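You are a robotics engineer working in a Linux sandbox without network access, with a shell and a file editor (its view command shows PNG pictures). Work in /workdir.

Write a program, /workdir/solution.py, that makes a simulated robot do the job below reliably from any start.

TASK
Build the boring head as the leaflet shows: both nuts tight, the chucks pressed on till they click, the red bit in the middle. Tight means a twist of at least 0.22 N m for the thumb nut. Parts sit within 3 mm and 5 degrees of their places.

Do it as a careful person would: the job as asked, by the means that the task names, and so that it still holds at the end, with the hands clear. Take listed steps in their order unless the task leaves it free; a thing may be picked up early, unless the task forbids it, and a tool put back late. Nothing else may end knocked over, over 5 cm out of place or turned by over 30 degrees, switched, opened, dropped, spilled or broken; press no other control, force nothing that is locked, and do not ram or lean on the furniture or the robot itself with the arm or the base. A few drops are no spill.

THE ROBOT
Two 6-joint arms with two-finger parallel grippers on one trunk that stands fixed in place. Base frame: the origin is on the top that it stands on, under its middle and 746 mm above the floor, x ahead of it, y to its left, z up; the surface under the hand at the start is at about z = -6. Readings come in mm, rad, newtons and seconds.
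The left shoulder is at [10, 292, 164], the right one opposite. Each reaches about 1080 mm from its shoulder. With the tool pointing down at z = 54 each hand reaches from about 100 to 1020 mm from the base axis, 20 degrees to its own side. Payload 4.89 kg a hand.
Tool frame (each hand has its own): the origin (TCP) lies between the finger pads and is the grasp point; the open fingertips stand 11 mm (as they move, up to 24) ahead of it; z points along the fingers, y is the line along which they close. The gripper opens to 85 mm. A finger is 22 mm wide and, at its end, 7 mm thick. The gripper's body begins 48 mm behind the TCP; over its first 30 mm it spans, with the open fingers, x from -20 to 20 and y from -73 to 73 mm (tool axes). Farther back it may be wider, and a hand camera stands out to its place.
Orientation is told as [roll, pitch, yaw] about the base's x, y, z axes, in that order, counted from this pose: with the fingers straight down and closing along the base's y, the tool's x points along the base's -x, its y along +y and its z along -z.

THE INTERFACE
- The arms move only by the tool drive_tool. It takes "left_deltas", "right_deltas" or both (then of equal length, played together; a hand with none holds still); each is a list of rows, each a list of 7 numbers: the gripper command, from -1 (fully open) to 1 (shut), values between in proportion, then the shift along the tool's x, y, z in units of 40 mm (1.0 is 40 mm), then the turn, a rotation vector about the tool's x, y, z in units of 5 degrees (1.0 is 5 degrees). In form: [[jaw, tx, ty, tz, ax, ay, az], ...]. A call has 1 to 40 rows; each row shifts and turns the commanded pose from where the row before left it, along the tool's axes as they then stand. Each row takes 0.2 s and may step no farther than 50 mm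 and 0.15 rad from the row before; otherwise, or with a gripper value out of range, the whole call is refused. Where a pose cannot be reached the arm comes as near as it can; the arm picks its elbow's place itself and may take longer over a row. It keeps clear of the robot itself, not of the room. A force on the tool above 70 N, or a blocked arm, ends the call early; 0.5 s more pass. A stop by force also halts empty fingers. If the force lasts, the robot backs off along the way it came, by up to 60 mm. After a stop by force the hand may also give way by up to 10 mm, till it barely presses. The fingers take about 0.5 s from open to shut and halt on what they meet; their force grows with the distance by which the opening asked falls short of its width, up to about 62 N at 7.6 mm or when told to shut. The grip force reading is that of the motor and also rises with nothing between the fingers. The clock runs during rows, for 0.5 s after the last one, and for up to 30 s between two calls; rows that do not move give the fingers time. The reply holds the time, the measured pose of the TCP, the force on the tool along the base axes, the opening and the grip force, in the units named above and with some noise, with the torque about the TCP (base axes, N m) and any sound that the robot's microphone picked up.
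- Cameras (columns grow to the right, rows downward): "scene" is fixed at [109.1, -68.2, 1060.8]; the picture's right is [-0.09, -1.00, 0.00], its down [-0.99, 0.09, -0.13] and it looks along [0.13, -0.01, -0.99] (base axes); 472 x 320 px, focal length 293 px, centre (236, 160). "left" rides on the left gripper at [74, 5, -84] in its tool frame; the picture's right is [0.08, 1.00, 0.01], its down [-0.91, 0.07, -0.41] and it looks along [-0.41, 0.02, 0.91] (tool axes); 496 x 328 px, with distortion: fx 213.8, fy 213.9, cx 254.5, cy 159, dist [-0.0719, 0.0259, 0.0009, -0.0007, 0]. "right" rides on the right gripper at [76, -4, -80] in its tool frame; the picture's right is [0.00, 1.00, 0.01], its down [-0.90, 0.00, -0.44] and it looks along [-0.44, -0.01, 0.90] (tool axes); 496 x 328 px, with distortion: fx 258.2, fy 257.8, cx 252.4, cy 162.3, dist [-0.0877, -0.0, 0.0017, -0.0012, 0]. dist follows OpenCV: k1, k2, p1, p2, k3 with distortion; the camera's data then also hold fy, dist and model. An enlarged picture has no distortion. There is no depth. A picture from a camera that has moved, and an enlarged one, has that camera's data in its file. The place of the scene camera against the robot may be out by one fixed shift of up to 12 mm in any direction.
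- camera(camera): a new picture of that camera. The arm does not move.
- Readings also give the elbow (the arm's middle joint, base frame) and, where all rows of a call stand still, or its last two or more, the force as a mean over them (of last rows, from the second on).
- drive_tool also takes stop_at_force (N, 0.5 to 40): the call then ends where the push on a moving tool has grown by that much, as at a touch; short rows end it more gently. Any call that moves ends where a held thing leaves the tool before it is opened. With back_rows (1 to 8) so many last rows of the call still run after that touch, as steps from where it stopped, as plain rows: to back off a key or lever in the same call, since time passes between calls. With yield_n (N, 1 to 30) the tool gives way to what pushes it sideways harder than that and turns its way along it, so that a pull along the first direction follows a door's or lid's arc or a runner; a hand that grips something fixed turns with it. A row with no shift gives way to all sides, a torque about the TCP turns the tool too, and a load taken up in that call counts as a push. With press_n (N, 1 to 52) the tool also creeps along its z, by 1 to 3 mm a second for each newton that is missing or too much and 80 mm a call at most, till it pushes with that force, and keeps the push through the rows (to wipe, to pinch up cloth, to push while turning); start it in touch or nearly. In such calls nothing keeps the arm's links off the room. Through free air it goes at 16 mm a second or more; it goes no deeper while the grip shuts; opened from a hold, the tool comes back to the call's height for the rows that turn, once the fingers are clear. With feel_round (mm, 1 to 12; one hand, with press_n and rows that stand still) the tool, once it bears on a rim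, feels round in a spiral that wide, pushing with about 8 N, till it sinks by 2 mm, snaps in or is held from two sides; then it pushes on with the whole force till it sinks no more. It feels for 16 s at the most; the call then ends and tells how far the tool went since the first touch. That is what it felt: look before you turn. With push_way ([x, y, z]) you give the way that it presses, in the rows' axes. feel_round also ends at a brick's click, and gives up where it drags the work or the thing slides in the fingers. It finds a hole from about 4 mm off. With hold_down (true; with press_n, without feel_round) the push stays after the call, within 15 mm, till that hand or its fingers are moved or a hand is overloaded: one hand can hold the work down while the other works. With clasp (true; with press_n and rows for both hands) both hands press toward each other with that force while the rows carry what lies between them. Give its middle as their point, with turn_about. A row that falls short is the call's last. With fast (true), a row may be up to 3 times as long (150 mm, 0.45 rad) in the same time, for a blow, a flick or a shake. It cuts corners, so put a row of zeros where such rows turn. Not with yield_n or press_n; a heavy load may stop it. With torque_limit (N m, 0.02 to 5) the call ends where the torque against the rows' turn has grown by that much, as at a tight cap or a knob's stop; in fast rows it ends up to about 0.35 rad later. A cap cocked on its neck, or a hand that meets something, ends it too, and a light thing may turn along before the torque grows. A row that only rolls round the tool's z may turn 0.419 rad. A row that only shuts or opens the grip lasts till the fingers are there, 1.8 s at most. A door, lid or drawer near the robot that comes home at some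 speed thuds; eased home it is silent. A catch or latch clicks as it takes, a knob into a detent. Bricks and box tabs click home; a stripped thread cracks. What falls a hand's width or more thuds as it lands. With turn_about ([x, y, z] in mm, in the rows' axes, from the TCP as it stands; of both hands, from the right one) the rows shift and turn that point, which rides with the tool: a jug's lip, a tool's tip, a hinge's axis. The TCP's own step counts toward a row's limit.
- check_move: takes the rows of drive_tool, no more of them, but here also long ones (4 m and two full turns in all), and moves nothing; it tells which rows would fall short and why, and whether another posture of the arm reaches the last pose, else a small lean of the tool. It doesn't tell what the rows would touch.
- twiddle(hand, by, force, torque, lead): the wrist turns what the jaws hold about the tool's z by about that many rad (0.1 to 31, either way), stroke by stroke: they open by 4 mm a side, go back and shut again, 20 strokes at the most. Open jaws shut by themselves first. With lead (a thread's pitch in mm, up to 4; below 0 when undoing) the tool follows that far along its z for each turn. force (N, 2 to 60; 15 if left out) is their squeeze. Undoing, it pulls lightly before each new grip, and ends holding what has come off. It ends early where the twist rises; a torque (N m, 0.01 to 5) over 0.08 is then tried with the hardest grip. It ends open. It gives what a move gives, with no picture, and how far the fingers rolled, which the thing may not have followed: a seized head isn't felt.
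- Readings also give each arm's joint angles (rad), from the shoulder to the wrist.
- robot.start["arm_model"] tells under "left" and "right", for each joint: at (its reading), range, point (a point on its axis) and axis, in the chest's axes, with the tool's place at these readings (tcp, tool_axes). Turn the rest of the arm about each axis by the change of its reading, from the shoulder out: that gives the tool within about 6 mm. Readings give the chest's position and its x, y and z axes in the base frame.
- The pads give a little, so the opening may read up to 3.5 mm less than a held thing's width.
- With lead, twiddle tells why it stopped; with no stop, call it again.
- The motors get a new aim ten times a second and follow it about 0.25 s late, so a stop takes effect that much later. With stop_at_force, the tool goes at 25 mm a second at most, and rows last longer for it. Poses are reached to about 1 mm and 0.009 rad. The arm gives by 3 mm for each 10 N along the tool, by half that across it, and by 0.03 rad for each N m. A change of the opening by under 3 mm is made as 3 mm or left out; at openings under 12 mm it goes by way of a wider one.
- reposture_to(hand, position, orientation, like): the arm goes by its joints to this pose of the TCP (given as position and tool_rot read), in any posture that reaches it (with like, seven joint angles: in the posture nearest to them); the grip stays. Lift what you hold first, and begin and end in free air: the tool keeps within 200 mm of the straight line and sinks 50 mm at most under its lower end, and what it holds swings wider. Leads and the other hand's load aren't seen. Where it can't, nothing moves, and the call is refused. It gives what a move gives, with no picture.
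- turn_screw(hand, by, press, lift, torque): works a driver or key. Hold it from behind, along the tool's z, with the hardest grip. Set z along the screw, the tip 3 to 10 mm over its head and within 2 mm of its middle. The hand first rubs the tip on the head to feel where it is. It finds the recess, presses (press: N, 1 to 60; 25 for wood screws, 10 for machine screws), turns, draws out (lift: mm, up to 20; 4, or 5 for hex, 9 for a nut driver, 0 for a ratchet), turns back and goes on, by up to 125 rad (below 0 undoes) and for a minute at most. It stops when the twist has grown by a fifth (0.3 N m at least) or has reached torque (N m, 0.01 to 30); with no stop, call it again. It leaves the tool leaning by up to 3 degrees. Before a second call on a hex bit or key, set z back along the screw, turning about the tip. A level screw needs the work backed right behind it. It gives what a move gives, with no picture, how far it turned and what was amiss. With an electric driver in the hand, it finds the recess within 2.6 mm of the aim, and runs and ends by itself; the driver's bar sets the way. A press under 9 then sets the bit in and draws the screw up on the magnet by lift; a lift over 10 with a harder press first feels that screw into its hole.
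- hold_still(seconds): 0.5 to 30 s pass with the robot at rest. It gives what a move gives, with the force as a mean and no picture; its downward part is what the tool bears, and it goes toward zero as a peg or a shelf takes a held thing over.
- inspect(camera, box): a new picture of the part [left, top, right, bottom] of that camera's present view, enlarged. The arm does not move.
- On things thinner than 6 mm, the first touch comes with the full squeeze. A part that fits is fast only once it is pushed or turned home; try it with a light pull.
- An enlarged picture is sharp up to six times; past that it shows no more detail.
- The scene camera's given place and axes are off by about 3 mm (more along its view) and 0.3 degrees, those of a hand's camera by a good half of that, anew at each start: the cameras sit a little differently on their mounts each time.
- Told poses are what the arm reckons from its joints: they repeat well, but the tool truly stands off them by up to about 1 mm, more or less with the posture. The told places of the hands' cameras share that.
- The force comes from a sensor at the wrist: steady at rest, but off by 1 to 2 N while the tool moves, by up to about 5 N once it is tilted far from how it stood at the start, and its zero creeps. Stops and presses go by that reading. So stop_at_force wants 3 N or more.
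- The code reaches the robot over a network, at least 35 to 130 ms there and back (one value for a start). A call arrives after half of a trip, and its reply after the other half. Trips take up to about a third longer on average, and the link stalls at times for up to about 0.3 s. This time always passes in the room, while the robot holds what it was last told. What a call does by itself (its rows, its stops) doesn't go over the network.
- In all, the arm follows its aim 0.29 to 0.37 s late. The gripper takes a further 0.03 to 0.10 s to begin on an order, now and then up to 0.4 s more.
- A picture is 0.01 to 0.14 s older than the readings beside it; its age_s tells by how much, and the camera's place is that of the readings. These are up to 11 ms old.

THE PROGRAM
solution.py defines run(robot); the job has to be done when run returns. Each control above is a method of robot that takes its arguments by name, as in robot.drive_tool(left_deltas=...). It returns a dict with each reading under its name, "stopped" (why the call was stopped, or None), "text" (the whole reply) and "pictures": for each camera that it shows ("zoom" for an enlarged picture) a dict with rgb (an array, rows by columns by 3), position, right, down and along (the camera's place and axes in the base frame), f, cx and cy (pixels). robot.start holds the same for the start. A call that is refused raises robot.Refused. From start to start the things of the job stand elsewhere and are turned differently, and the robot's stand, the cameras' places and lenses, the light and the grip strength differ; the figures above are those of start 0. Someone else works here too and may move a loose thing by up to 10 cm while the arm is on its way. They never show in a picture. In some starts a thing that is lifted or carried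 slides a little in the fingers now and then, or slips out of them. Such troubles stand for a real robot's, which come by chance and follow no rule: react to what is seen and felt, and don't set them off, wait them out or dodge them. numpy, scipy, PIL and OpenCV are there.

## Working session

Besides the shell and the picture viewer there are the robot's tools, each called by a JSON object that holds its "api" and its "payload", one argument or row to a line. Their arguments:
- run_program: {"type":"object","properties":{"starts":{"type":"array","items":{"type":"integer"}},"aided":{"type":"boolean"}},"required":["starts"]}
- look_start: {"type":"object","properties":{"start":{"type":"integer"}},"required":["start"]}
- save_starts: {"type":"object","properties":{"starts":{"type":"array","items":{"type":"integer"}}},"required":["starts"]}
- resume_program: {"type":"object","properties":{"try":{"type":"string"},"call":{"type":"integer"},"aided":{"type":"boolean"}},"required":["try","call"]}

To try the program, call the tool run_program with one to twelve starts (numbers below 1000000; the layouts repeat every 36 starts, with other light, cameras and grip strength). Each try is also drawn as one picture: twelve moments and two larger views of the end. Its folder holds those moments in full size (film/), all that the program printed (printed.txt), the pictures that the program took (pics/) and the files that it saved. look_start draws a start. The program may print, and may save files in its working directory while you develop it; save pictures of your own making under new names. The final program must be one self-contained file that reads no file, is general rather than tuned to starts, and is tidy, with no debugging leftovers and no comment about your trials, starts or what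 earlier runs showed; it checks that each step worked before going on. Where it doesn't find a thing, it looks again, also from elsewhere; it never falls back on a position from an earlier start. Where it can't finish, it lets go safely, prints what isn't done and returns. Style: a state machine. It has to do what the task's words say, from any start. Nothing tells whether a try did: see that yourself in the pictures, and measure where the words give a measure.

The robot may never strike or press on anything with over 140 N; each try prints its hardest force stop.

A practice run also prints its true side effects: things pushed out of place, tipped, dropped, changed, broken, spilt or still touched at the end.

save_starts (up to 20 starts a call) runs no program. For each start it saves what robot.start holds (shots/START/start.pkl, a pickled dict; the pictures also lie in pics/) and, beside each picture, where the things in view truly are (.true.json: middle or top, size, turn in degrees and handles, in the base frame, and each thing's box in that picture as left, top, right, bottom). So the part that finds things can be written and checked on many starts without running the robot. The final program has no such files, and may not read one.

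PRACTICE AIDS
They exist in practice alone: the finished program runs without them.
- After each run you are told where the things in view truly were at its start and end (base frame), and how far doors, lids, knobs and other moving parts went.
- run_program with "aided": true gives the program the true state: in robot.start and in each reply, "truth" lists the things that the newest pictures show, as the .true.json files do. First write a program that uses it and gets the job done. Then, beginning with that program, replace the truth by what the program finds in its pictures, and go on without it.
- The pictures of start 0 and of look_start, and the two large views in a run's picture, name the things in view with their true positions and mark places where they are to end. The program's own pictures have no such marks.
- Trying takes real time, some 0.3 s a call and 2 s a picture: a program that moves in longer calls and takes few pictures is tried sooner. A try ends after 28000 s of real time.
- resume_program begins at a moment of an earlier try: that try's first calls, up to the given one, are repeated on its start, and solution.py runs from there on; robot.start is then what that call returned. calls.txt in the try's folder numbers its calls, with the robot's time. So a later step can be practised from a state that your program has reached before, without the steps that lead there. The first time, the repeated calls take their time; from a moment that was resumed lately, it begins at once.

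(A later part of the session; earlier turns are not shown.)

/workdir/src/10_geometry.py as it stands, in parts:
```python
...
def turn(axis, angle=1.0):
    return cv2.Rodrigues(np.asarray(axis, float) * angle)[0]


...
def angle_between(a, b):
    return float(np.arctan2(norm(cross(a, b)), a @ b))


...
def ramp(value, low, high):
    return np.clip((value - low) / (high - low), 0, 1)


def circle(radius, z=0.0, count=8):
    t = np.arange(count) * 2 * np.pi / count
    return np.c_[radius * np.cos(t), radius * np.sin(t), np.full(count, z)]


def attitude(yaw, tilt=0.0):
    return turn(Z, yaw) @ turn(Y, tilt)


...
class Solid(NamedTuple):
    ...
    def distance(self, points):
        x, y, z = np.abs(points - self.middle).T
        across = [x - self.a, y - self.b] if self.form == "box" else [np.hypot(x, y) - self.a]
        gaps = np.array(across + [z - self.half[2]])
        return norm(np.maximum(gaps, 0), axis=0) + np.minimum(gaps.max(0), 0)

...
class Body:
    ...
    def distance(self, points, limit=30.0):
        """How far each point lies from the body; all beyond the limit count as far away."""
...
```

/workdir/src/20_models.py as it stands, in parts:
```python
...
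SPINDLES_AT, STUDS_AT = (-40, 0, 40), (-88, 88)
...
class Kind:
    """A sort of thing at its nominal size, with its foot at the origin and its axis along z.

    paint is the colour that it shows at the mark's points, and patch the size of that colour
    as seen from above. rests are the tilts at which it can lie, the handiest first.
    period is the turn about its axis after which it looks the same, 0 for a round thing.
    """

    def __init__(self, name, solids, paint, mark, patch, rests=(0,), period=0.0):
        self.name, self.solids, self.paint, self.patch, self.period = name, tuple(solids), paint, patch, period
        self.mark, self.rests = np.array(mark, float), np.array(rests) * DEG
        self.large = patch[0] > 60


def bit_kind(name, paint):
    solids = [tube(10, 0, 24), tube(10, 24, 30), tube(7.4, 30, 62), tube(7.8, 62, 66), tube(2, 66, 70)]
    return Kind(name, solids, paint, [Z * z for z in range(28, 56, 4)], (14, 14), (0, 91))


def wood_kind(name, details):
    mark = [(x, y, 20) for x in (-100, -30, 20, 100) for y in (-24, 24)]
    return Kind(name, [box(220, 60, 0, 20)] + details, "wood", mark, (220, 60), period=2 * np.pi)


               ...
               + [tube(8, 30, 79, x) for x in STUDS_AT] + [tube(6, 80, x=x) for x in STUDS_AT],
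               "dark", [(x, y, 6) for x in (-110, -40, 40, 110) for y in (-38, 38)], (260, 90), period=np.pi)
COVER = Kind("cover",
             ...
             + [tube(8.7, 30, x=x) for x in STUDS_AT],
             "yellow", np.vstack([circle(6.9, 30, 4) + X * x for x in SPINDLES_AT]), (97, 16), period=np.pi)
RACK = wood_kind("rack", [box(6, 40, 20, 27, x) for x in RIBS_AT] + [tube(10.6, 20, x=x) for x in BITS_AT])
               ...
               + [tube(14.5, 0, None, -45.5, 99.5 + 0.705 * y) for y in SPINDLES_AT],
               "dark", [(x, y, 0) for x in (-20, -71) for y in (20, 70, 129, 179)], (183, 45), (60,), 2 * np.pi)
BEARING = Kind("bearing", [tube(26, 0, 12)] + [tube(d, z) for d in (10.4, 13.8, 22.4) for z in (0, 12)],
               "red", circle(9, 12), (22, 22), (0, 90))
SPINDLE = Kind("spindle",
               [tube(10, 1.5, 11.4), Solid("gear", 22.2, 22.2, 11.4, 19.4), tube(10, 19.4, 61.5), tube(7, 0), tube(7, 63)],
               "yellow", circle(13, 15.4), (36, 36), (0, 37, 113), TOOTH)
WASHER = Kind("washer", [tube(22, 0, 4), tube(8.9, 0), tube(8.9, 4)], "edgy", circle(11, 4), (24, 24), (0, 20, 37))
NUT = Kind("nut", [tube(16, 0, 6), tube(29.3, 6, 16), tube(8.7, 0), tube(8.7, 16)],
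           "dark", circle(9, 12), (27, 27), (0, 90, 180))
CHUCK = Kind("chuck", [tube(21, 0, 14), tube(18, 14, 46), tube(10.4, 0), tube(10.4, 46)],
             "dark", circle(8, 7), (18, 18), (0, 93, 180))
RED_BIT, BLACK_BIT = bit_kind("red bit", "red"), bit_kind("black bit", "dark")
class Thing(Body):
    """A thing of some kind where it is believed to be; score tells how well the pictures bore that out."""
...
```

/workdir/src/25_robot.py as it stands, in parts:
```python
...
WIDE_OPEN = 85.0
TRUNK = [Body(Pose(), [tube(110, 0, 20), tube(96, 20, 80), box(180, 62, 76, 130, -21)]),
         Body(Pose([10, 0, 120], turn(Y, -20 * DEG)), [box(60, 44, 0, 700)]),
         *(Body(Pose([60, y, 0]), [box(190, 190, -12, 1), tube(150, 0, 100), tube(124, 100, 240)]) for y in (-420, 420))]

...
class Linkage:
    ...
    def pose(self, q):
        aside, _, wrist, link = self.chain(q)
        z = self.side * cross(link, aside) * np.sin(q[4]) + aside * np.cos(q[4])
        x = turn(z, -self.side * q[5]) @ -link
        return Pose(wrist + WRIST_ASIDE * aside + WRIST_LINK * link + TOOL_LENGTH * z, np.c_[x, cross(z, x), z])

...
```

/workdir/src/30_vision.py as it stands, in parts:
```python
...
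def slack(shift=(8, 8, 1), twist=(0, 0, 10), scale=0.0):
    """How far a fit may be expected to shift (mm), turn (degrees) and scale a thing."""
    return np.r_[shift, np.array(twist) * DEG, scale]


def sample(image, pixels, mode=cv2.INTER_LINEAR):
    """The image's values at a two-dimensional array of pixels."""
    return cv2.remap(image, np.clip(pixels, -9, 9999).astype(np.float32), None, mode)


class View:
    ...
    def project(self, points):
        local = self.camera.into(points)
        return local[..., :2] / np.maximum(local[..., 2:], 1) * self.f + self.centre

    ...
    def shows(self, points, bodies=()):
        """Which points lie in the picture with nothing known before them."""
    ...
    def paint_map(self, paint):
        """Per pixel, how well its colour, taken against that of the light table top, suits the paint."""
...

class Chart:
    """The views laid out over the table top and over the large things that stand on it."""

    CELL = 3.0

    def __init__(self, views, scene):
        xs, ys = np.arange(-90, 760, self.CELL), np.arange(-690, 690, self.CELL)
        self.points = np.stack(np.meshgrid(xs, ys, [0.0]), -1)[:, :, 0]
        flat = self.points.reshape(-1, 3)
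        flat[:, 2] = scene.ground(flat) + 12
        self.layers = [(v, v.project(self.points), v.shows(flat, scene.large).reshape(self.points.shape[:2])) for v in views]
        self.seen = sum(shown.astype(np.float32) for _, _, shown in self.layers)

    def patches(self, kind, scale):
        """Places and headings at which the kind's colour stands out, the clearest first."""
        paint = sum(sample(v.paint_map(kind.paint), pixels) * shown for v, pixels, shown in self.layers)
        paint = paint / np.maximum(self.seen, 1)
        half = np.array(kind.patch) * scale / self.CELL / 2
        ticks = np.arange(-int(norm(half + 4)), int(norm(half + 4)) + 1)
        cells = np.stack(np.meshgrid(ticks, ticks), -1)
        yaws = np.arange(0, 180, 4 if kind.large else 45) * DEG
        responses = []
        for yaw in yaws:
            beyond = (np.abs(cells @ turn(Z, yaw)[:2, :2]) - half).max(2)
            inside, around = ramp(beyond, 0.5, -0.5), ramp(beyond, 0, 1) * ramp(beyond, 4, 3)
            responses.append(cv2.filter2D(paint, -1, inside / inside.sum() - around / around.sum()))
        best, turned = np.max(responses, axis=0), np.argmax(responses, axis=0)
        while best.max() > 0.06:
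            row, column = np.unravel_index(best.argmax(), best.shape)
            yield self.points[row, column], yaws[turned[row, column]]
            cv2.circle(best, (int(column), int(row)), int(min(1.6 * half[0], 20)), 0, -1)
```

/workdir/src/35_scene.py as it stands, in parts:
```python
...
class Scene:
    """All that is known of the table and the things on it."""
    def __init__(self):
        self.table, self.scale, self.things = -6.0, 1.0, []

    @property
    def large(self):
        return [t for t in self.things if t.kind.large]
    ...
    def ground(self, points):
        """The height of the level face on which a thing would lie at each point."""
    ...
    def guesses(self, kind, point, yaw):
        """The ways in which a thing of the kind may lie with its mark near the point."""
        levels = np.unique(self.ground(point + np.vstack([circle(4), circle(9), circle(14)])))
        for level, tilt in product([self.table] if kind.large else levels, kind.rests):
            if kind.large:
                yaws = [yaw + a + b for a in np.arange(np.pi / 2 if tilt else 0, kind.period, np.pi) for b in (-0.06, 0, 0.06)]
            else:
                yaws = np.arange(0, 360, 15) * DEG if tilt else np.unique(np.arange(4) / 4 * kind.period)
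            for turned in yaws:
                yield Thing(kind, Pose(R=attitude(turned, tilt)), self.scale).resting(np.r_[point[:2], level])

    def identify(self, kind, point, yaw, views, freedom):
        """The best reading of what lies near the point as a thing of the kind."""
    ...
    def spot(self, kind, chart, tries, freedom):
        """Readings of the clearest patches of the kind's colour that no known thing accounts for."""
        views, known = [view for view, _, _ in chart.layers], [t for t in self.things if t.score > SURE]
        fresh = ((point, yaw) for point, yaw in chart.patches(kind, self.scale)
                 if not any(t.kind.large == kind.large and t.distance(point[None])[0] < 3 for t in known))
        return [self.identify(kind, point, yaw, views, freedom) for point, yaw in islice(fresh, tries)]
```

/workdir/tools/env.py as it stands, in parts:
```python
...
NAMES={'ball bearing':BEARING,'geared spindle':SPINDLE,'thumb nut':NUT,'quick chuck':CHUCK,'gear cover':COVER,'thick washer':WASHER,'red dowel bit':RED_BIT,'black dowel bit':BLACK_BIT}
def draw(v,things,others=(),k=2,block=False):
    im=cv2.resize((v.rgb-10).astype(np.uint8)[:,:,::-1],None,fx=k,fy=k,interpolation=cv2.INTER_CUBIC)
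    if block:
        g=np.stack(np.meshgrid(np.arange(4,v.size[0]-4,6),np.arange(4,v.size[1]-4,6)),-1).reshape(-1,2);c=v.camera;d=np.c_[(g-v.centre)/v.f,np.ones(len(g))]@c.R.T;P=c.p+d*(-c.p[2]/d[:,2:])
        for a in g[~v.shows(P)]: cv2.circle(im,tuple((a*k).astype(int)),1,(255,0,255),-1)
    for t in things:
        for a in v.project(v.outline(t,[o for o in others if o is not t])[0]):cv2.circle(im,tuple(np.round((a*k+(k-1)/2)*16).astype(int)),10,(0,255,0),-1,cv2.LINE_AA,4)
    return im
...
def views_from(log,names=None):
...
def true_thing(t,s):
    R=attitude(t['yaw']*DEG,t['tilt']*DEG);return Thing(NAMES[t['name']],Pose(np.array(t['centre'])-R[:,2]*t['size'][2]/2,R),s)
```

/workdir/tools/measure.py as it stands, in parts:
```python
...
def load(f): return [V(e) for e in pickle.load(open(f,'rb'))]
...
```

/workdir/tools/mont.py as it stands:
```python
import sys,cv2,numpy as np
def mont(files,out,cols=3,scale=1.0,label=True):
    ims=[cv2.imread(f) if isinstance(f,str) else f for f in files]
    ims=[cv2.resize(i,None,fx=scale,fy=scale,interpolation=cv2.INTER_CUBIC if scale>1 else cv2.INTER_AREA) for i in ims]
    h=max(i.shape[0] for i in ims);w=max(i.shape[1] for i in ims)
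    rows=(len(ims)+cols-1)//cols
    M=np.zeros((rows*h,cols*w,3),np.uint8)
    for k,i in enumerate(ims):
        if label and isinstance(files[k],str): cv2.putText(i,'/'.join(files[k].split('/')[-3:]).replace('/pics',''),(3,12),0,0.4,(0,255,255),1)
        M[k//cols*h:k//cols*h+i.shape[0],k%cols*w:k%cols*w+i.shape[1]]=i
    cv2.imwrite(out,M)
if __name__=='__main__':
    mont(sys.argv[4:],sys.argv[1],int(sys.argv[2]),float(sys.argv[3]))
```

View /workdir/out/a.png

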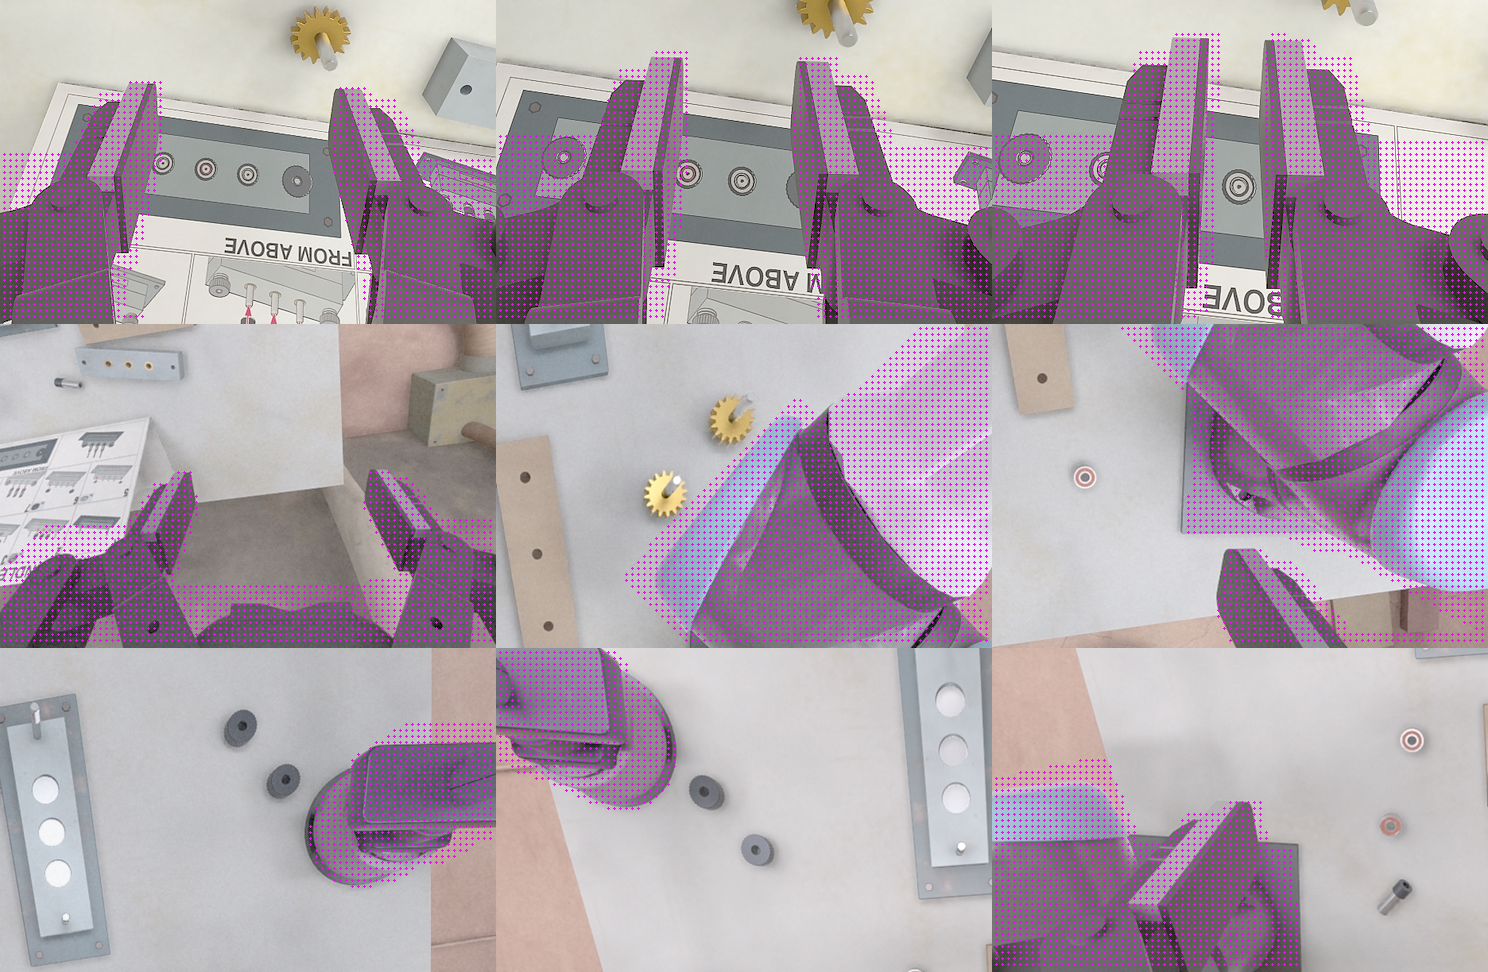

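```bash
cd /workdir; sed -i 's/tube(110, 0, 20), tube(96, 20, 80), box(180, 62, 76, 130, -21)/tube(114, -12, 20), tube(100, 20, 80), box(180, 66, 76, 130, -21, -5)/; s/box(190, 190, -12, 1)/box(200, 200, -12, 1)/' src/25_robot.py
cat > tools/t1.py <<'E'
exec(open('tools/env.py').read())
for s in map(int,sys.argv[1:]):
    log,truth=pickle.load(open(f'runs/011_start{s}/log.pkl','rb'));vs,arms=views_from(log,['survey'])
    ts=[x for x in truth if x['name']=='gear cover'][0]['size'][0]/200;T=[true_thing(t,ts) for t in truth if t['name'] in NAMES]
    sc=Scene();t0=time.time();ch=Chart(vs,sc);print('==',s,'scale',ts,'table',[t.pose.p[2] for t in T if t.kind is COVER],'chart %.1f'%(time.time()-t0))
    def show(r): print(f'{time.time()-t0:.0f}s',r[0].kind.name if r else '',' '.join(f"{t.score:.2f}({t.pose.p[0]:.0f},{t.pose.p[1]:.0f},y{t.pose.yaw/DEG:.0f},s{t.scale:.3f})" for t in r))
    r=sc.spot(HOUSING,ch,4,slack((8,8,4),scale=.05));show(r);h=max(r,key=lambda t:t.score)
    r=[fit(Thing(HOUSING,h.pose,k),vs,slack((8,8,4),scale=.03),(5,3,2)) for k in(.93,.965,1,1.035,1.07)];show(r);h=max(r,key=lambda t:t.score)
    for a in arms.values(): fit(h,[v for v in vs if v.arm is a],slack((0,0,0),(0,0,0)),(3,2),arm=a)
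    sc.things.append(h);sc.scale=h.scale;sc.table=h.pose.p[2];print(sc.table)
    for k,n in((LEAFLET,5),(STAND,4),(RACK,3),(COVER,8)):
        r=sc.spot(k,ch,n,slack());show(r);sc.things.append(max(r,key=lambda t:t.score))
    ch=Chart(vs,sc)
    for k in(SPINDLE,NUT,BEARING,CHUCK,WASHER):
        r=sc.spot(k,ch,7,slack());o=[]
        for t in r:
            u=min(T,key=lambda u:norm(u.middle-t.middle));d=norm(u.middle-t.middle)
            o.append(f'{t.score:.2f}'+(f'*[{d:.1f},{angle_between(u.pose.z,t.pose.z)/DEG:.0f}]' if u.kind is k and d<25 else f'({u.kind.name})' if d<25 else f'({t.pose.p[0]:.0f},{t.pose.p[1]:.0f})'))
        print(f'{time.time()-t0:.0f}s',k.name,*o);sc.things+=[t for t in r if t.score>.55]
E
python3 tools/t1.py 73 4 > /tmp/o1 2>&1 & python3 tools/t1.py 7 15 >/tmp/o2 2>&1; wait; cat /tmp/o1 /tmp/o2
```

```text
== 73 scale 1.08 table [np.float64(-2.0)] chart 1.3
3s housing 0.12(774,588,y6,s0.946) 0.24(594,-32,y101,s0.991) 0.14(713,506,y101,s1.034) 0.18(584,26,y97,s1.008)
3s housing 0.25(598,-30,y101,s0.955) 0.27(595,-32,y101,s0.989) 0.25(595,-32,y101,s0.989) 0.21(596,-32,y101,s1.030) 0.22(595,-33,y98,s1.047)
-8.29072220700634
4s leaflet 0.22(117,503,y180,s0.989) 0.17(158,-323,y175,s0.989) 0.49(537,67,y-170,s0.989) 0.08(838,601,y85,s0.989) 0.61(687,416,y11,s0.989)
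5s stand 0.43(264,265,y-78,s0.989) 0.24(768,-570,y11,s0.989) 0.38(679,-588,y-169,s0.989) 0.48(263,266,y101,s0.989)
6s rack 0.24(255,291,y104,s0.989) 0.21(763,-571,y11,s0.989) 0.28(675,-588,y-169,s0.989)
7s cover 0.20(185,659,y180,s0.989) 0.24(326,250,y101,s0.989) 0.15(135,274,y122,s0.989) 0.14(198,-29,y159,s0.989) 0.09(-22,-582,y31,s0.989) 0.32(392,43,y81,s0.989) 0.21(-97,605,y11,s0.989) 0.20(117,663,y172,s0.989)
11s spindle 0.57*[11.0,0] 0.48*[7.9,0] 0.37*[7.3,73] 0.28(171,648) 0.26(129,673) 0.15(-70,611) 0.18(-22,-566)
13s nut 0.52(440,-163) 0.35*[7.3,180] 0.35(chuck) 0.16(28,-347) 0.20(133,-393) 0.23(148,-332) 0.57(chuck)
14s bearing 0.71*[7.3,0] 0.52*[6.0,0] 0.28(-29,593) 0.28(237,655) 0.28(-37,601) 0.30(-57,592) 0.27(206,649)
15s chuck 0.51*[5.3,1] 0.27(162,-348) 0.55*[6.4,1] 0.39(491,-581) 0.27(162,-334) 0.37(497,-546) 0.14(13,-344)
17s washer 0.40(cover) 0.40(398,87) 0.35(386,2) 0.56(bearing) 0.47(chuck) 0.39(chuck) 0.37(760,93)
== 4 scale 1.06 table [np.float64(-9.0)] chart 1.0
2s housing 0.37(518,-210,y90,s1.000) 0.19(775,-440,y93,s1.014) 0.29(510,-199,y89,s0.967) 0.10(777,-493,y87,s1.000)
3s housing 0.25(517,-209,y89,s0.926) 0.34(518,-210,y90,s0.999) 0.33(518,-210,y90,s1.001) 0.33(520,-210,y90,s1.003) 0.16(523,-211,y89,s1.091)
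-26.094622326473065
4s leaflet 0.23(144,-326,y178,s0.999) 0.61(547,-325,y-1,s0.999) 0.26(770,-611,y3,s0.999) 0.25(135,449,y-176,s0.999) 0.19(141,527,y180,s0.999)
5s stand 0.48(265,210,y-87,s0.999) 0.37(296,-322,y-87,s0.999) 0.24(-117,570,y-174,s0.999) 0.45(264,219,y-87,s0.999)
6s rack 0.28(270,206,y90,s0.999) 0.39(296,-335,y93,s0.999) 0.24(-87,583,y4,s0.999)
8s cover 0.08(-6,195,y7,s0.999) 0.15(709,439,y93,s0.999) 0.09(382,-675,y4,s0.999) 0.11(463,-710,y-0,s0.999) 0.10(351,117,y71,s0.999) 0.12(137,118,y150,s0.999) 0.15(714,341,y93,s0.999) 0.19(640,614,y14,s0.999)
11s spindle 0.53*[24.8,0] 0.40*[21.2,0] 0.34*[18.9,0] 0.13(733,439) 0.17(703,448) 0.23(20,227) 0.14(706,394)
14s nut 0.54*[20.4,0] 0.27(490,-125) 0.47(544,-314) 0.21(-101,587) 0.49(260,-60) 0.40(728,-78) 0.42*[18.3,0]
15s bearing 0.47*[17.7,0] 0.55*[18.3,0] 0.49(332,-232) 0.45(293,-439) 0.18(497,634) 0.35(268,-218) 0.45(293,-439)
18s chuck 0.42(526,-287) 0.33(489,-143) 0.35*[20.1,87] 0.35(497,-217) 0.30(535,-200) 0.33(497,-219) 0.36(539,-321)
20s washer 0.75(bearing) 0.32(85,-188) 0.42(368,-352) 0.42(298,-393) 0.47(407,-352) 0.41(301,-437) 0.53(bearing)
== 7 scale 1.05 table [np.float64(-4.4999999999999964)] chart 1.2
3s housing 0.27(568,-40,y101,s0.961) 0.32(726,497,y99,s0.977) 0.18(747,572,y3,s1.023) 0.25(580,-78,y95,s0.943)
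3s housing 0.28(726,496,y99,s0.943) 0.31(728,500,y99,s0.970) 0.32(727,497,y99,s0.976) 0.26(729,498,y100,s1.041) 0.28(724,497,y99,s1.075)
-3.6665800803308386
4s leaflet 0.45(315,-651,y-81,s0.976) 0.16(672,664,y175,s0.976) 0.24(158,-310,y175,s0.976) 0.28(145,505,y-178,s0.976) 0.48(516,47,y-171,s0.976)
5s stand 0.34(258,641,y-171,s0.976) 0.49(281,244,y99,s0.976) 0.16(692,522,y-102,s0.976) 0.42(366,-293,y-81,s0.976)
6s rack 0.31(233,637,y9,s0.976) 0.34(281,242,y-81,s0.976) 0.16(695,552,y77,s0.976)
7s cover 0.27(176,667,y-11,s0.976) 0.28(355,-237,y99,s0.976) 0.25(382,-371,y103,s0.976) 0.39(364,-291,y99,s0.976) 0.20(291,178,y104,s0.976) 0.25(270,325,y99,s0.976) 0.26(279,268,y99,s0.976) 0.12(243,440,y8,s0.976)
13s spindle 0.56*[2.4,0] 0.68*[2.8,0] 0.65*[1.9,0] 0.31(697,384) 0.21(267,371) 0.22(278,139) 0.21(253,370)
15s nut 0.55(134,-14) 0.60*[1.7,0] 0.28(733,611) 0.30(167,-399) 0.39(chuck) 0.24(148,386) 0.32(166,-326)
16s bearing 0.64*[2.8,0] 0.69*[2.5,0] 0.61*[2.5,0] 0.24(419,648) 0.25(491,660) 0.23(444,641) 0.23(419,648)
18s chuck 0.45(153,-320) 0.65*[1.7,0] 0.58*[2.1,0] 0.30(692,425) 0.20(349,-643) 0.25(330,-634) 0.31(654,-601)
19s washer 0.36(cover) 0.36(435,-155) 0.39(black bit) 0.39(black bit) 0.43(red bit) 0.36(-102,-40) 0.32(412,-67)
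== 15 scale 0.975 table [np.float64(-1.5)] chart 1.0
3s housing 0.70(288,-69,y90,s0.977) 0.28(598,-264,y98,s1.000) 0.41(288,-108,y90,s0.977) 0.35(288,-31,y90,s0.966)
4s housing 0.71(288,-69,y90,s0.978) 0.71(288,-69,y90,s0.978) 0.71(288,-69,y90,s0.978) 0.57(288,-68,y90,s0.994) 0.55(288,-68,y90,s0.996)
-2.2463875489418257
5s leaflet 0.24(143,497,y-176,s0.978) 0.38(571,562,y-90,s0.978) 0.81(542,-167,y-172,s0.978) 0.27(176,-536,y-1,s0.978) 0.35(612,562,y-90,s0.978)
6s stand 0.81(338,201,y90,s0.978) 0.33(250,591,y-0,s0.978) 0.65(338,-340,y90,s0.978) 0.33(340,591,y-0,s0.978)
7s rack 0.29(217,592,y180,s0.978) 0.64(338,-340,y90,s0.978) 0.25(388,591,y-0,s0.978)
9s cover 0.21(1,593,y132,s0.978) 0.12(201,249,y94,s0.978) 0.13(146,10,y104,s0.978) 0.18(413,19,y1,s0.978) 0.72(443,-169,y102,s0.978) 0.16(-36,596,y173,s0.978) 0.11(49,569,y126,s0.978) 0.42(435,-131,y102,s0.978)
12s spindle 0.55*[3.0,0] 0.56*[2.8,0] 0.60*[3.0,0] 0.24(-18,575) 0.22(-20,598) 0.25(28,574) 0.21(333,285)
14s nut 0.68*[3.1,0] 0.28(165,-335) 0.29(165,332) 0.75*[3.4,0] 0.25(32,347) 0.49(chuck) 0.27(147,412)
15s bearing 0.34(562,569) 0.22(-83,225) 0.32(-46,570) 0.48(127,557) 0.26(455,571) 0.29(-37,613) 0.25(168,598)
17s chuck 0.50*[4.3,2] 0.61*[2.6,0] 0.28(92,-514) 0.35(150,-324) 0.37(washer) 0.36(151,-339) 0.52*[3.4,1]
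18s washer 0.47(chuck) 0.41(chuck) 0.69(bearing) 0.68(bearing) 0.73(bearing) 0.82*[3.2,0] 0.36(chuck)
```

```bash
cd /workdir; cat > /tmp/a.py <<'E'
exec(open('tools/env.py').read())
o=[]
for s in (73,7,15,8):
    log,truth=pickle.load(open(f'runs/011_start{s}/log.pkl','rb'));vs,arms=views_from(log,['survey'])
    sc=Scene();ch=Chart(vs,sc);n=np.maximum(ch.seen,1)
    m={k:sum(sample(v.paint_map(k),p)*sh for v,p,sh in ch.layers)/n for k in('dark','wood','red','yellow','edgy')}
    rgb=sum(sample(v.rgb-10,p)*sh[...,None] for v,p,sh in ch.layers)/n[...,None]
    o+=[rgb[::-1,:,::-1].astype(np.uint8),(np.dstack([m['dark'],m['wood'],(ch.seen==0)*.5])*255).astype(np.uint8)[::-1],(np.dstack([m['edgy'],m['yellow'],m['red']])*255).astype(np.uint8)[::-1]]
mont(o,'out/a.png',6)
E
python3 /tmp/a.py
```

```text
(no output)
```

View /workdir/out/a.png

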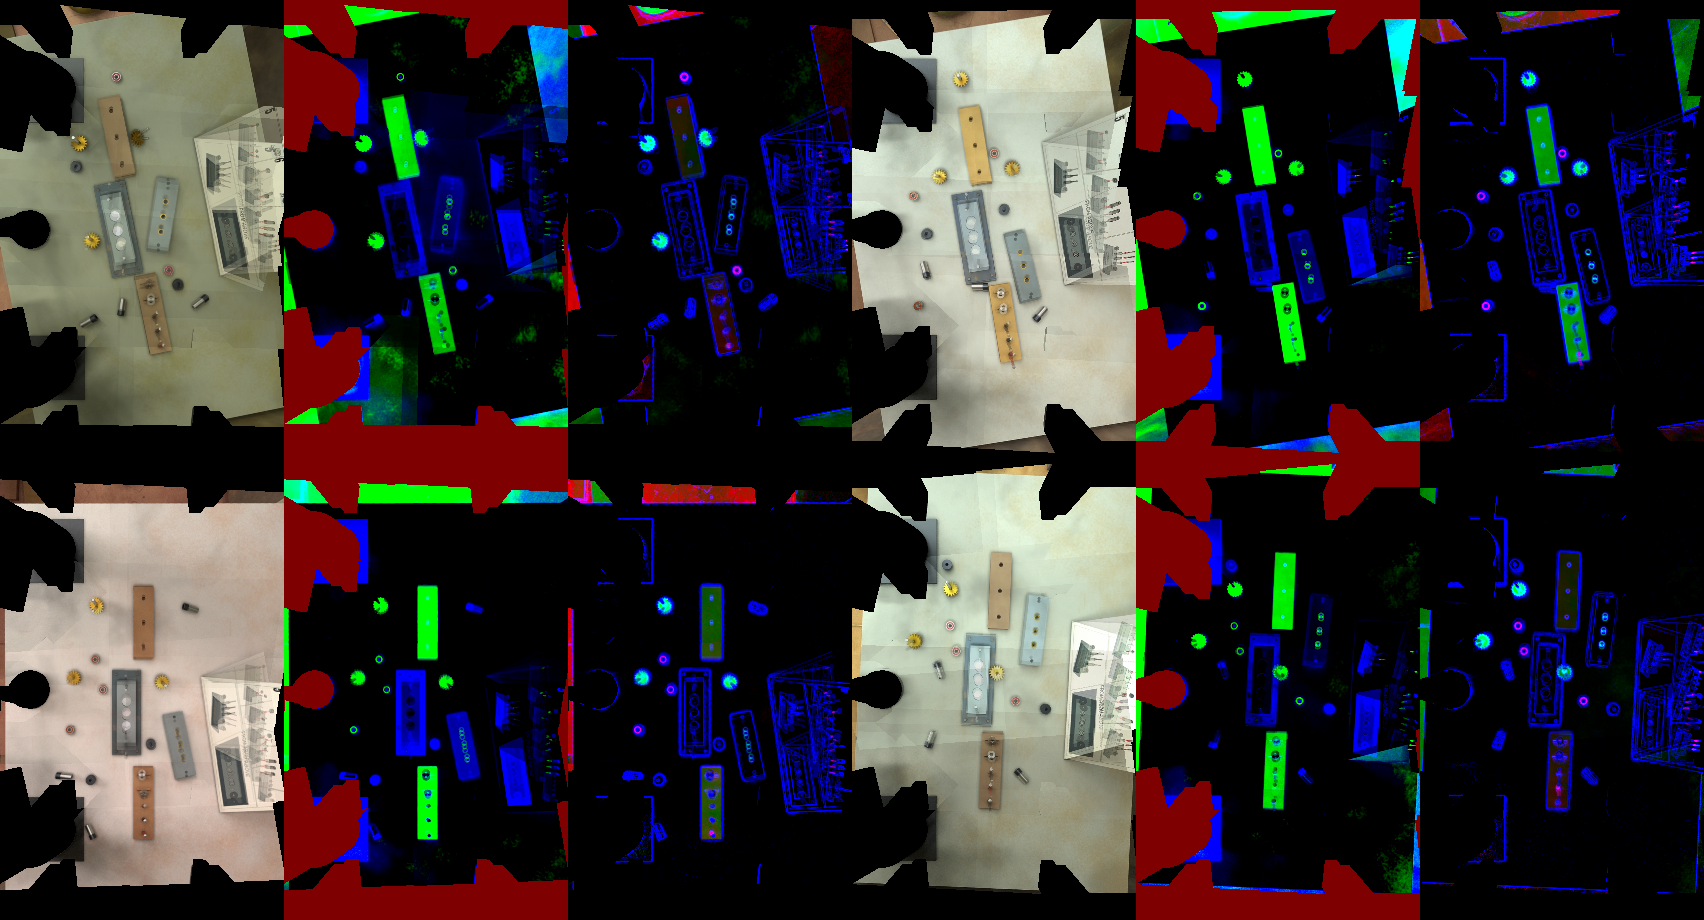

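```bash
cd /workdir; cat > tools/sub.py <<'E'
def sub(f,*pairs):
    f='/workdir/src/'+f;s=open(f).read()
    for a,b in zip(pairs[::2],pairs[1::2]):
        if isinstance(a,tuple):
            i=s.index(a[0]);j=s.index(a[1],i+1) if a[1] else len(s);s=s[:i]+b+s[j:]
        else:
            assert s.count(a)==1,(s.count(a),a);s=s.replace(a,b)
    open(f,'w').write(s)
E
python3 - <<'E'
exec(open('tools/sub.py').read())
sub('20_models.py',
'''paint is the colour that it shows at the mark's points, and patch the size of that colour
    as seen from above. rests are the tilts at which it can lie, the handiest first.''',
'''paint is the colour that it shows at the mark's points and as far as spread around them.
    rests are the tilts at which it can lie, the handiest first.''',
'mark, patch, rests','mark, spread, rests','self.patch, self.period = name, tuple(solids), paint, patch, period','self.spread, self.period = name, tuple(solids), paint, spread, period',
'self.large = patch[0] > 60','self.large = solids[0].form == "box"',
'(14, 14), (0, 91)','6, (0, 91)',
'mark = [(x, y, 20) for x in (-100, -30, 20, 100) for y in (-24, 24)]','mark = list(product(range(-96, 97, 16), (-15, 15), [20]))','mark, (220, 60),','mark, 16,',
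'[(x, y, 6) for x in (-110, -40, 40, 110) for y in (-38, 38)], (260, 90)','[(x, y, 6) for x in range(-120, 121, 12) for y in range(-36, 37, 12) if abs(x) > 100 or abs(y) > 28],\n               9',
'circle(6.9, 30, 4) + X * x for x in SPINDLES_AT]), (97, 16)','circle(6.9, 30) + X * x for x in SPINDLES_AT]), 4',
'[(x, y, 0) for x in (-20, -71) for y in (20, 70, 129, 179)], (183, 45)','list(product((-20, -45, -71), range(20, 181, 20), [0])), 16',
'circle(9, 12), (22, 22)','circle(9, 12), 4','(36, 36)','8','(24, 24)','7','circle(9, 12), (27, 27)','circle(9, 12), 6','circle(8, 7), (18, 18)','circle(5, 7), 4')
sub('30_vision.py',('class Chart:',None),'''class Chart:
    """The views laid out over the table top and over the large things that stand on it."""

    CELL = 3.0
    GRID = np.stack(np.meshgrid(np.arange(-90, 760, CELL), np.arange(-690, 690, CELL), [0.0]), -1)[:, :, 0]

    def __init__(self, views, scene):
        self.views, self.points = views, self.GRID.copy()
        flat = self.points.reshape(-1, 3)
        flat[:, 2] = scene.ground(flat)
        self.shown = [v.shows(flat + 12 * Z, scene.large).reshape(scene.top.shape) & scene.top for v in views]

    def paint(self, paint, height=0.0):
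        layers = [sample(v.paint_map(paint), v.project(self.points + height * Z)) * shown
                  for v, shown in zip(self.views, self.shown)]
        return sum(layers) / np.maximum(sum(self.shown), 1)

    def table_top(self):
        """The cells inside the largest area of plain light colour."""
        plain = (self.paint("dark") + self.paint("wood") < 0.5) & np.any(self.shown, axis=0)
        plain = cv2.erode(plain.astype(np.uint8), np.ones((5, 5)))
        areas = cv2.findContours(plain, cv2.RETR_EXTERNAL, cv2.CHAIN_APPROX_SIMPLE)[0]
        return cv2.fillConvexPoly(plain * 0, cv2.convexHull(max(areas, key=cv2.contourArea)), 1) > 0

    def patches(self, kind, scale):
        """Places and headings at which the kind's paint stands out, the clearest first."""
        mark = scale * kind.mark @ attitude(0, kind.rests[0]).T
        paint, height = self.paint(kind.paint, mark[:, 2].mean()), mark[:, 2].mean()
        mark = (mark - mark.mean(0))[:, :2] / self.CELL
        size = int(norm(mark, axis=1).max() + kind.spread / self.CELL + 5)
        cells = np.stack(np.meshgrid(*2 * [np.arange(-size, size + 1)]), -1)
        yaws = np.arange(0, 180, 4 if kind.large else 180) * DEG
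        responses = []
        for yaw in yaws:
            beyond = norm((cells @ turn(Z, yaw)[:2, :2])[:, :, None] - mark, axis=3).min(2) - kind.spread / self.CELL
            inside, around = ramp(beyond, 0.5, -0.5), ramp(beyond, 0, 1) * ramp(beyond, 4, 3)
            responses.append(cv2.filter2D(paint, -1, inside / inside.sum() - around / around.sum()))
        best, turned = np.max(responses, axis=0), np.argmax(responses, axis=0)
        while best.max() > 0.05:
            row, column = np.unravel_index(best.argmax(), best.shape)
            yield self.points[row, column] + height * Z, yaws[turned[row, column]]
            cv2.circle(best, (int(column), int(row)), min(size - 3, 12), 0, -1)


''')
sub('35_scene.py','-6.0, 1.0, []\n','''-6.0, 1.0, []
        cells = Chart.GRID.reshape(-1, 3)
        self.top = np.all([body.distance(cells) > 4 for body in TRUNK], axis=0).reshape(Chart.GRID.shape[:2])
''','np.arange(np.pi / 2 if tilt else 0, kind.period, np.pi)','np.arange(0, kind.period, np.pi)',
'views, known = [view for view, _, _ in chart.layers], [t','known = [t','yaw, views, freedom) for point','yaw, chart.views, freedom) for point')
E
sed -i 's/ch=Chart(vs,sc);print/sc.top\&=Chart(vs,sc).table_top();ch=Chart(vs,sc);print/' tools/t1.py
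python3 tools/t1.py 73 4 8 > /tmp/o1 2>&1 & python3 tools/t1.py 7 17 14 >/tmp/o2 2>&1; wait; cat /tmp/o1 /tmp/o2 | sed 's/,s[01]\.[0-9]*)/)/2g'
```

```text
== 73 scale 1.08 table [np.float64(-2.0)] chart 4.7
8s housing 0.65(264,1,y101,s1.077) 0.14(650,357,y100) 0.14(633,434,y102) 0.14(762,360,y103)
9s housing 0.34(267,1,y101,s0.964) 0.41(265,1,y101) 0.65(264,1,y101) 0.65(264,1,y101) 0.65(264,1,y101)
-1.4279723652880847
10s leaflet 0.26(711,274,y11,s1.078) 0.37(692,372,y11) 0.57(681,432,y11) 0.38(699,337,y11) 0.41(693,368,y11)
12s stand 0.81(261,276,y-79,s1.078) 0.81(261,276,y-79) 0.59(366,-255,y-79) 0.83(261,276,y101)
14s rack 0.58(366,-254,y101,s1.078) 0.60(366,-253,y101) 0.58(366,-254,y101)
17s cover 0.68(394,42,y81,s1.078) 0.42(400,85,y82) 0.32(387,-0,y81) 0.10(289,256,y23) 0.10(328,263,y32) 0.15(292,240,y72) 0.12(285,295,y156) 0.10(367,256,y151)
22s spindle 0.58*[2.6,0] 0.66*[3.8,0] 0.44*[4.6,72] 0.19*[22.8,37] 0.27*[15.7,37] 0.12(393,94) 0.14(386,52)
24s nut 0.64(441,-166) 0.82*[1.5,0] 0.38(chuck) 0.62(chuck) 0.41(chuck) 0.32(545,139) 0.42(556,67)
26s bearing 0.79*[1.0,0] 0.62*[2.1,0] 0.15(-86,-102) 0.16(-98,-120) 0.43(red bit) 0.20(-107,-76) 0.14(-93,-146)
29s chuck 0.49*[3.8,3] 0.49(751,203) 0.48*[1.5,0] 0.34(washer) 0.26(black bit) 0.35(540,132) 0.31(547,189)
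31s washer 0.48(chuck) 0.77*[3.7,0] 0.43(chuck) 0.35(chuck) 0.53*[3.8,0] 0.41(chuck) 0.39(162,269)
== 4 scale 1.06 table [np.float64(-9.0)] chart 2.7
6s housing 0.78(229,-67,y93,s1.060) 0.77(229,-67,y93) 0.34(226,-26,y93) 0.41(232,-108,y93)
6s housing 0.35(230,-67,y93,s0.971) 0.77(229,-67,y93) 0.77(229,-67,y93) 0.78(229,-67,y93) 0.78(229,-67,y93)
-6.908742718480056
8s leaflet 0.85(472,-102,y179,s1.060) 0.36(749,-574,y3) 0.60(471,-133,y179) 0.48(747,-535,y3) 0.63(472,-72,y179)
9s stand 0.83(263,205,y-87,s1.060) 0.63(294,-334,y93) 0.83(263,204,y-87) 0.24(732,240,y-87)
11s rack 0.71(294,-334,y93,s1.060) 0.24(733,210,y-87) 0.44(296,-382,y93)
14s cover 0.13(52,178,y151,s1.060) 0.75(377,-25,y96) 0.38(373,17,y96) 0.38(382,-67,y96) 0.13(452,-693,y2) 0.07(29,166,y71) 0.12(10,200,y160) 0.07(42,157,y165)
18s spindle 0.58*[5.1,0] 0.52*[4.5,0] 0.45*[4.5,0] 0.14(678,436) 0.13(688,380) 0.14(685,446) 0.13(691,331)
22s nut 0.76*[3.3,0] 0.78*[2.1,0] 0.35(chuck) 0.39(chuck) 0.14(751,-495) 0.55(284,-104) 0.13(734,-453)
24s bearing 0.68*[3.0,0] 0.74*[2.1,0] 0.78*[2.7,0] 0.49(black bit) 0.43(304,-211) 0.57(331,-436) 0.38(271,-214)
27s chuck 0.64*[2.9,0] 0.60*[1.7,0] 0.21(747,-476) 0.19(745,-440) 0.63*[2.4,1] 0.44(265,-98) 0.19(744,-427)
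30s washer 0.76*[1.9,0] 0.73*[1.8,0] 0.28(50,195) 0.30(369,129) 0.23(12,201) 0.34(132,135) 0.42(229,-23)
== 8 scale 1.03 table [np.float64(-8.5)] chart 4.0
7s housing 0.66(288,28,y87,s1.029) 0.65(288,28,y86) 0.31(290,70,y87) 0.26(286,-13,y87)
8s housing 0.61(289,28,y87,s1.019) 0.66(288,28,y87) 0.66(288,28,y87) 0.66(288,28,y86) 0.66(288,28,y86)
-7.332105766258401
9s leaflet 0.52(566,-2,y176,s1.029) 0.60(747,-597,y-3) 0.59(746,-616,y-3) 0.53(743,-672,y-3) 0.14(461,-54,y-84)
11s stand 0.81(351,296,y88,s1.029) 0.59(324,-244,y-93) 0.81(351,296,y88) 0.81(351,296,y88)
13s rack 0.61(324,-244,y87,s1.029) 0.61(324,-244,y87) 0.34(325,-216,y87)
15s cover 0.81(453,177,y83,s1.029) 0.06(-41,157,y86) 0.39(457,219,y83) 0.45(448,137,y83) 0.31(-85,-18,y-6) 0.23(-78,150,y88) 0.18(421,647,y166) 0.24(-81,86,y87)
20s spindle 0.65*[1.7,0] 0.56*[2.5,0] 0.74*[4.2,0] 0.31(-82,-50) 0.18(-88,-91) 0.22(-84,-108) 0.21(-86,-144)
23s nut 0.74*[2.6,0] 0.26(774,-374) 0.42(chuck) 0.81*[0.9,0] 0.40(chuck) 0.35(595,52) 0.22(753,-348)
24s bearing 0.74*[1.0,0] 0.82*[1.3,0] 0.71*[1.0,0] 0.58(739,-184) 0.34(red bit) 0.57(738,-184) 0.25(760,63)
27s chuck 0.34(763,-362) 0.66*[1.3,1] 0.16(767,-22) 0.39(washer) 0.53*[2.4,0] 0.40(764,-333) 0.64*[3.0,0]
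29s washer 0.42(chuck) 0.39(chuck) 0.67*[1.9,0] 0.34(216,311) 0.62*[2.1,18] 0.38(110,157) 0.24(751,-106)
== 7 scale 1.05 table [np.float64(-4.4999999999999964)] chart 4.5
8s housing 0.68(274,-22,y100,s1.042) 0.68(274,-22,y100) 0.36(267,18,y99) 0.29(352,-30,y99)
9s housing 0.38(274,-22,y99,s0.969) 0.69(274,-22,y99) 0.68(274,-22,y100) 0.68(274,-22,y99) 0.68(274,-22,y99)
-0.6291499449931521
10s leaflet 0.60(688,453,y9,s1.034) 0.75(515,49,y-171) 0.53(701,372,y9) 0.52(702,368,y9) 0.56(683,483,y9)
12s stand 0.76(279,251,y99,s1.034) 0.59(366,-280,y-81) 0.41(282,232,y99) 0.75(279,251,y-81)
13s rack 0.59(366,-280,y99,s1.034) 0.59(366,-280,y99) 0.53(365,-276,y99)
16s cover 0.70(417,-111,y104,s1.034) 0.50(427,-151,y103) 0.43(407,-70,y103) 0.40(372,-332,y99) 0.15(353,-198,y76) 0.28(396,-146,y61) 0.28(357,-241,y99) 0.44(365,-289,y99)
21s spindle 0.69*[2.9,0] 0.59*[2.3,0] 0.67*[4.1,0] 0.31(694,381) 0.22(black bit) 0.21(291,130) 0.26(338,-209)
23s nut 0.82(136,-14) 0.78*[3.7,0] 0.37(chuck) 0.24(709,417) 0.43(chuck) 0.26(709,356) 0.19(705,-121)
25s bearing 0.68*[5.3,0] 0.74*[5.6,0] 0.69*[0.7,0] 0.42(-96,-44) 0.26(red bit) 0.23(-95,-93) 0.47(-97,-53)
28s chuck 0.58*[4.1,3] 0.66*[1.0,1] 0.31(613,-156) 0.33(699,403) 0.31(694,431) 0.59*[6.3,1] 0.61(324,-55)
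30s washer 0.74*[2.9,20] 0.77*[3.0,20] 0.34(172,143) 0.36(spindle) 0.34(245,464) 0.45(cover) 0.39(black bit)
== 17 scale 1.04 table [np.float64(-7.499999999999998)] chart 2.9
6s housing 0.64(279,-112,y86,s1.052) 0.16(479,-366,y2) 0.22(452,-114,y2) 0.28(377,-103,y85)
7s housing 0.55(280,-113,y86,s1.016) 0.61(279,-114,y86) 0.64(279,-112,y86) 0.64(279,-112,y86) 0.64(279,-112,y86)
-11.525133605327348
8s leaflet 0.76(525,-200,y-178,s1.052) 0.54(523,-171,y-179) 0.59(525,-230,y-179) 0.23(513,16,y-178) 0.38(535,-180,y-7)
10s stand 0.76(347,155,y86,s1.052) 0.57(311,-388,y-94) 0.76(347,155,y-94) 0.74(347,154,y86)
11s rack 0.59(311,-387,y86,s1.052) 0.39(314,-345,y86) 0.49(311,-391,y86)
14s cover 0.78(381,-108,y85,s1.052) 0.22(315,-303,y87) 0.49(377,-150,y84) 0.42(386,-66,y85) 0.19(314,-257,y89) 0.38(307,-439,y87) 0.22(312,-343,y87) 0.26(310,-264,y110)
20s spindle 0.71*[4.2,0] 0.69*[6.8,0] 0.72*[2.8,0] 0.18(328,32) 0.22(washer) 0.17(300,-357) 0.23(red bit)
23s nut 0.81*[5.7,0] 0.78*[4.3,0] 0.44(chuck) 0.44(chuck) 0.30(278,-224) 0.36(chuck) 0.57(303,-200)
25s bearing 0.55*[4.6,0] 0.79*[7.1,0] 0.78*[5.2,0] 0.44(red bit) 0.15(-91,-24) 0.19(red bit) 0.15(-101,-65)
28s chuck 0.54*[4.6,3] 0.17(black bit) 0.47*[3.4,173] 0.38(black bit) 0.63*[4.1,1] 0.67(318,-206) 0.73(327,-74)
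30s washer 0.59(bearing) 0.45(chuck) 0.76*[4.1,0] 0.83*[5.0,0] 0.44(chuck) 0.37(chuck) 0.37(137,128)
== 14 scale 0.995 table [np.float64(-6.0)] chart 4.0
7s housing 0.73(272,21,y103,s0.990) 0.18(739,345,y105) 0.38(263,60,y103) 0.33(280,-17,y102)
8s housing 0.73(272,21,y103,s0.990) 0.73(272,21,y103) 0.73(272,21,y103) 0.73(272,21,y103) 0.58(271,20,y103)
-6.761468068570771
9s leaflet 0.33(727,222,y13,s0.990) 0.31(730,210,y13) 0.43(713,283,y13) 0.48(707,311,y13) 0.48(706,311,y13)
11s stand 0.78(260,294,y-77,s0.990) 0.56(381,-232,y103) 0.78(260,294,y-77) 0.78(260,294,y-77)
13s rack 0.61(381,-231,y103,s0.990) 0.61(381,-231,y103) 0.34(375,-205,y103)
15s cover 0.75(373,79,y78,s0.990) 0.19(-70,-155,y103) 0.18(-74,-139,y103) 0.20(305,660,y15) 0.20(266,650,y13) 0.25(198,656,y13) 0.24(234,664,y13) 0.42(365,41,y77)
20s spindle 0.50*[2.6,0] 0.55*[2.2,0] 0.34*[5.2,127] 0.36(-97,-49) 0.28(-100,-56) 0.30(360,702) 0.23*[17.7,134]
23s nut 0.80*[2.9,0] 0.81*[2.0,0] 0.54(chuck) 0.43(chuck) 0.35(540,36) 0.49(chuck) 0.36(539,97)
24s bearing 0.71*[2.5,0] 0.73*[2.5,0] 0.69*[1.2,0] 0.37(red bit) 0.42(354,-253) 0.54(372,-332) 0.30(washer)
27s chuck 0.62*[4.2,1] 0.63*[2.6,0] 0.59*[2.7,1] 0.36(black bit) 0.33(black bit) 0.36(533,38) 0.34(spindle)
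30s washer 0.72*[3.9,0] 0.38(21,109) 0.41(spindle) 0.74*[3.6,0] 0.34(spindle) 0.43(spindle) 0.49(333,-87)
```

```bash
cd /workdir; cat > /tmp/a.py <<'E'
exec(open('tools/env.py').read())
o=[]
for s in (73,14,8,15,4,18):
    log,truth=pickle.load(open(f'runs/011_start{s}/log.pkl','rb'));vs,arms=views_from(log,['survey'])
    ts=[x for x in truth if x['name']=='gear cover'][0]['size'][0]/200;T=[true_thing(t,ts) for t in truth if t['name'] in NAMES]
    sc=Scene();sc.scale=ts;c=[t for t in T if t.kind is COVER][0];sc.table=c.pose.p[2]
    for t in T:
        if t.kind is SPINDLE and (t.pose.tilt>.05 or s==4 and len(o)<7 or any(u.kind is BEARING and norm(u.pose.p-t.pose.p)<9 for u in T)):
            r=sc.identify(SPINDLE,t.out([0,0,15.4]),0,vs,slack());print(s,t.pose.tilt/DEG,r.pose.tilt/DEG,r.score,r.middle-t.middle,t.pose.p[2]-sc.table)
            for v in [v for v in vs if v.shows(t.middle+circle(20)).all()][:2]:
                im=cv2.copyMakeBorder(draw(v,[r],k=4),200,200,200,200,0);u=(v.project(t.out([0,0,25]))*4).astype(int)+200;o.append(im[u[1]-170:u[1]+170,u[0]-170:u[0]+170].copy())
    print(s,[(t['tilt'],t['centre']) for t in truth if 'washer' in t['name']])
mont(o,'out/a.png',5)
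E
python3 /tmp/a.py
```

```text
73 37.0 37.0 0.1692592584610125 [ 8.57 -5.85  2.46] 1.8463926583920447
73 [(37, [353.0, -167.0, 28.0]), (0, [359.0, -210.0, 29.0])]
14 113.0 113.0 0.20714482951012142 [-1.74  0.35  0.36] 28.308030547412123
14 [(0, [371.0, -149.0, 23.0]), (0, [373.0, -194.0, 23.0])]
8 [(38, [330.0, -161.0, 21.0]), (0, [328.0, -202.0, 22.0])]
15 [(0, [334.0, -253.0, 27.0]), (20, [340.0, -310.0, 24.0])]
4 0.0 0.0 0.5311310838889906 [-2.96 -1.34  2.79] 0.5
4 0.0 0.0 0.4530358501336218 [-5.25 -0.45 -0.44] 0.5
4 [(0, [290.0, -243.0, 22.0]), (0, [293.0, -309.0, 15.0])]
18 0.0 0.0 0.49602241102894906 [-1.33 -3.64  0.45] 1.0000000000000053
18 [(0, [275.0, -184.0, 23.0]), (0, [264.0, -228.0, 23.0])]
```

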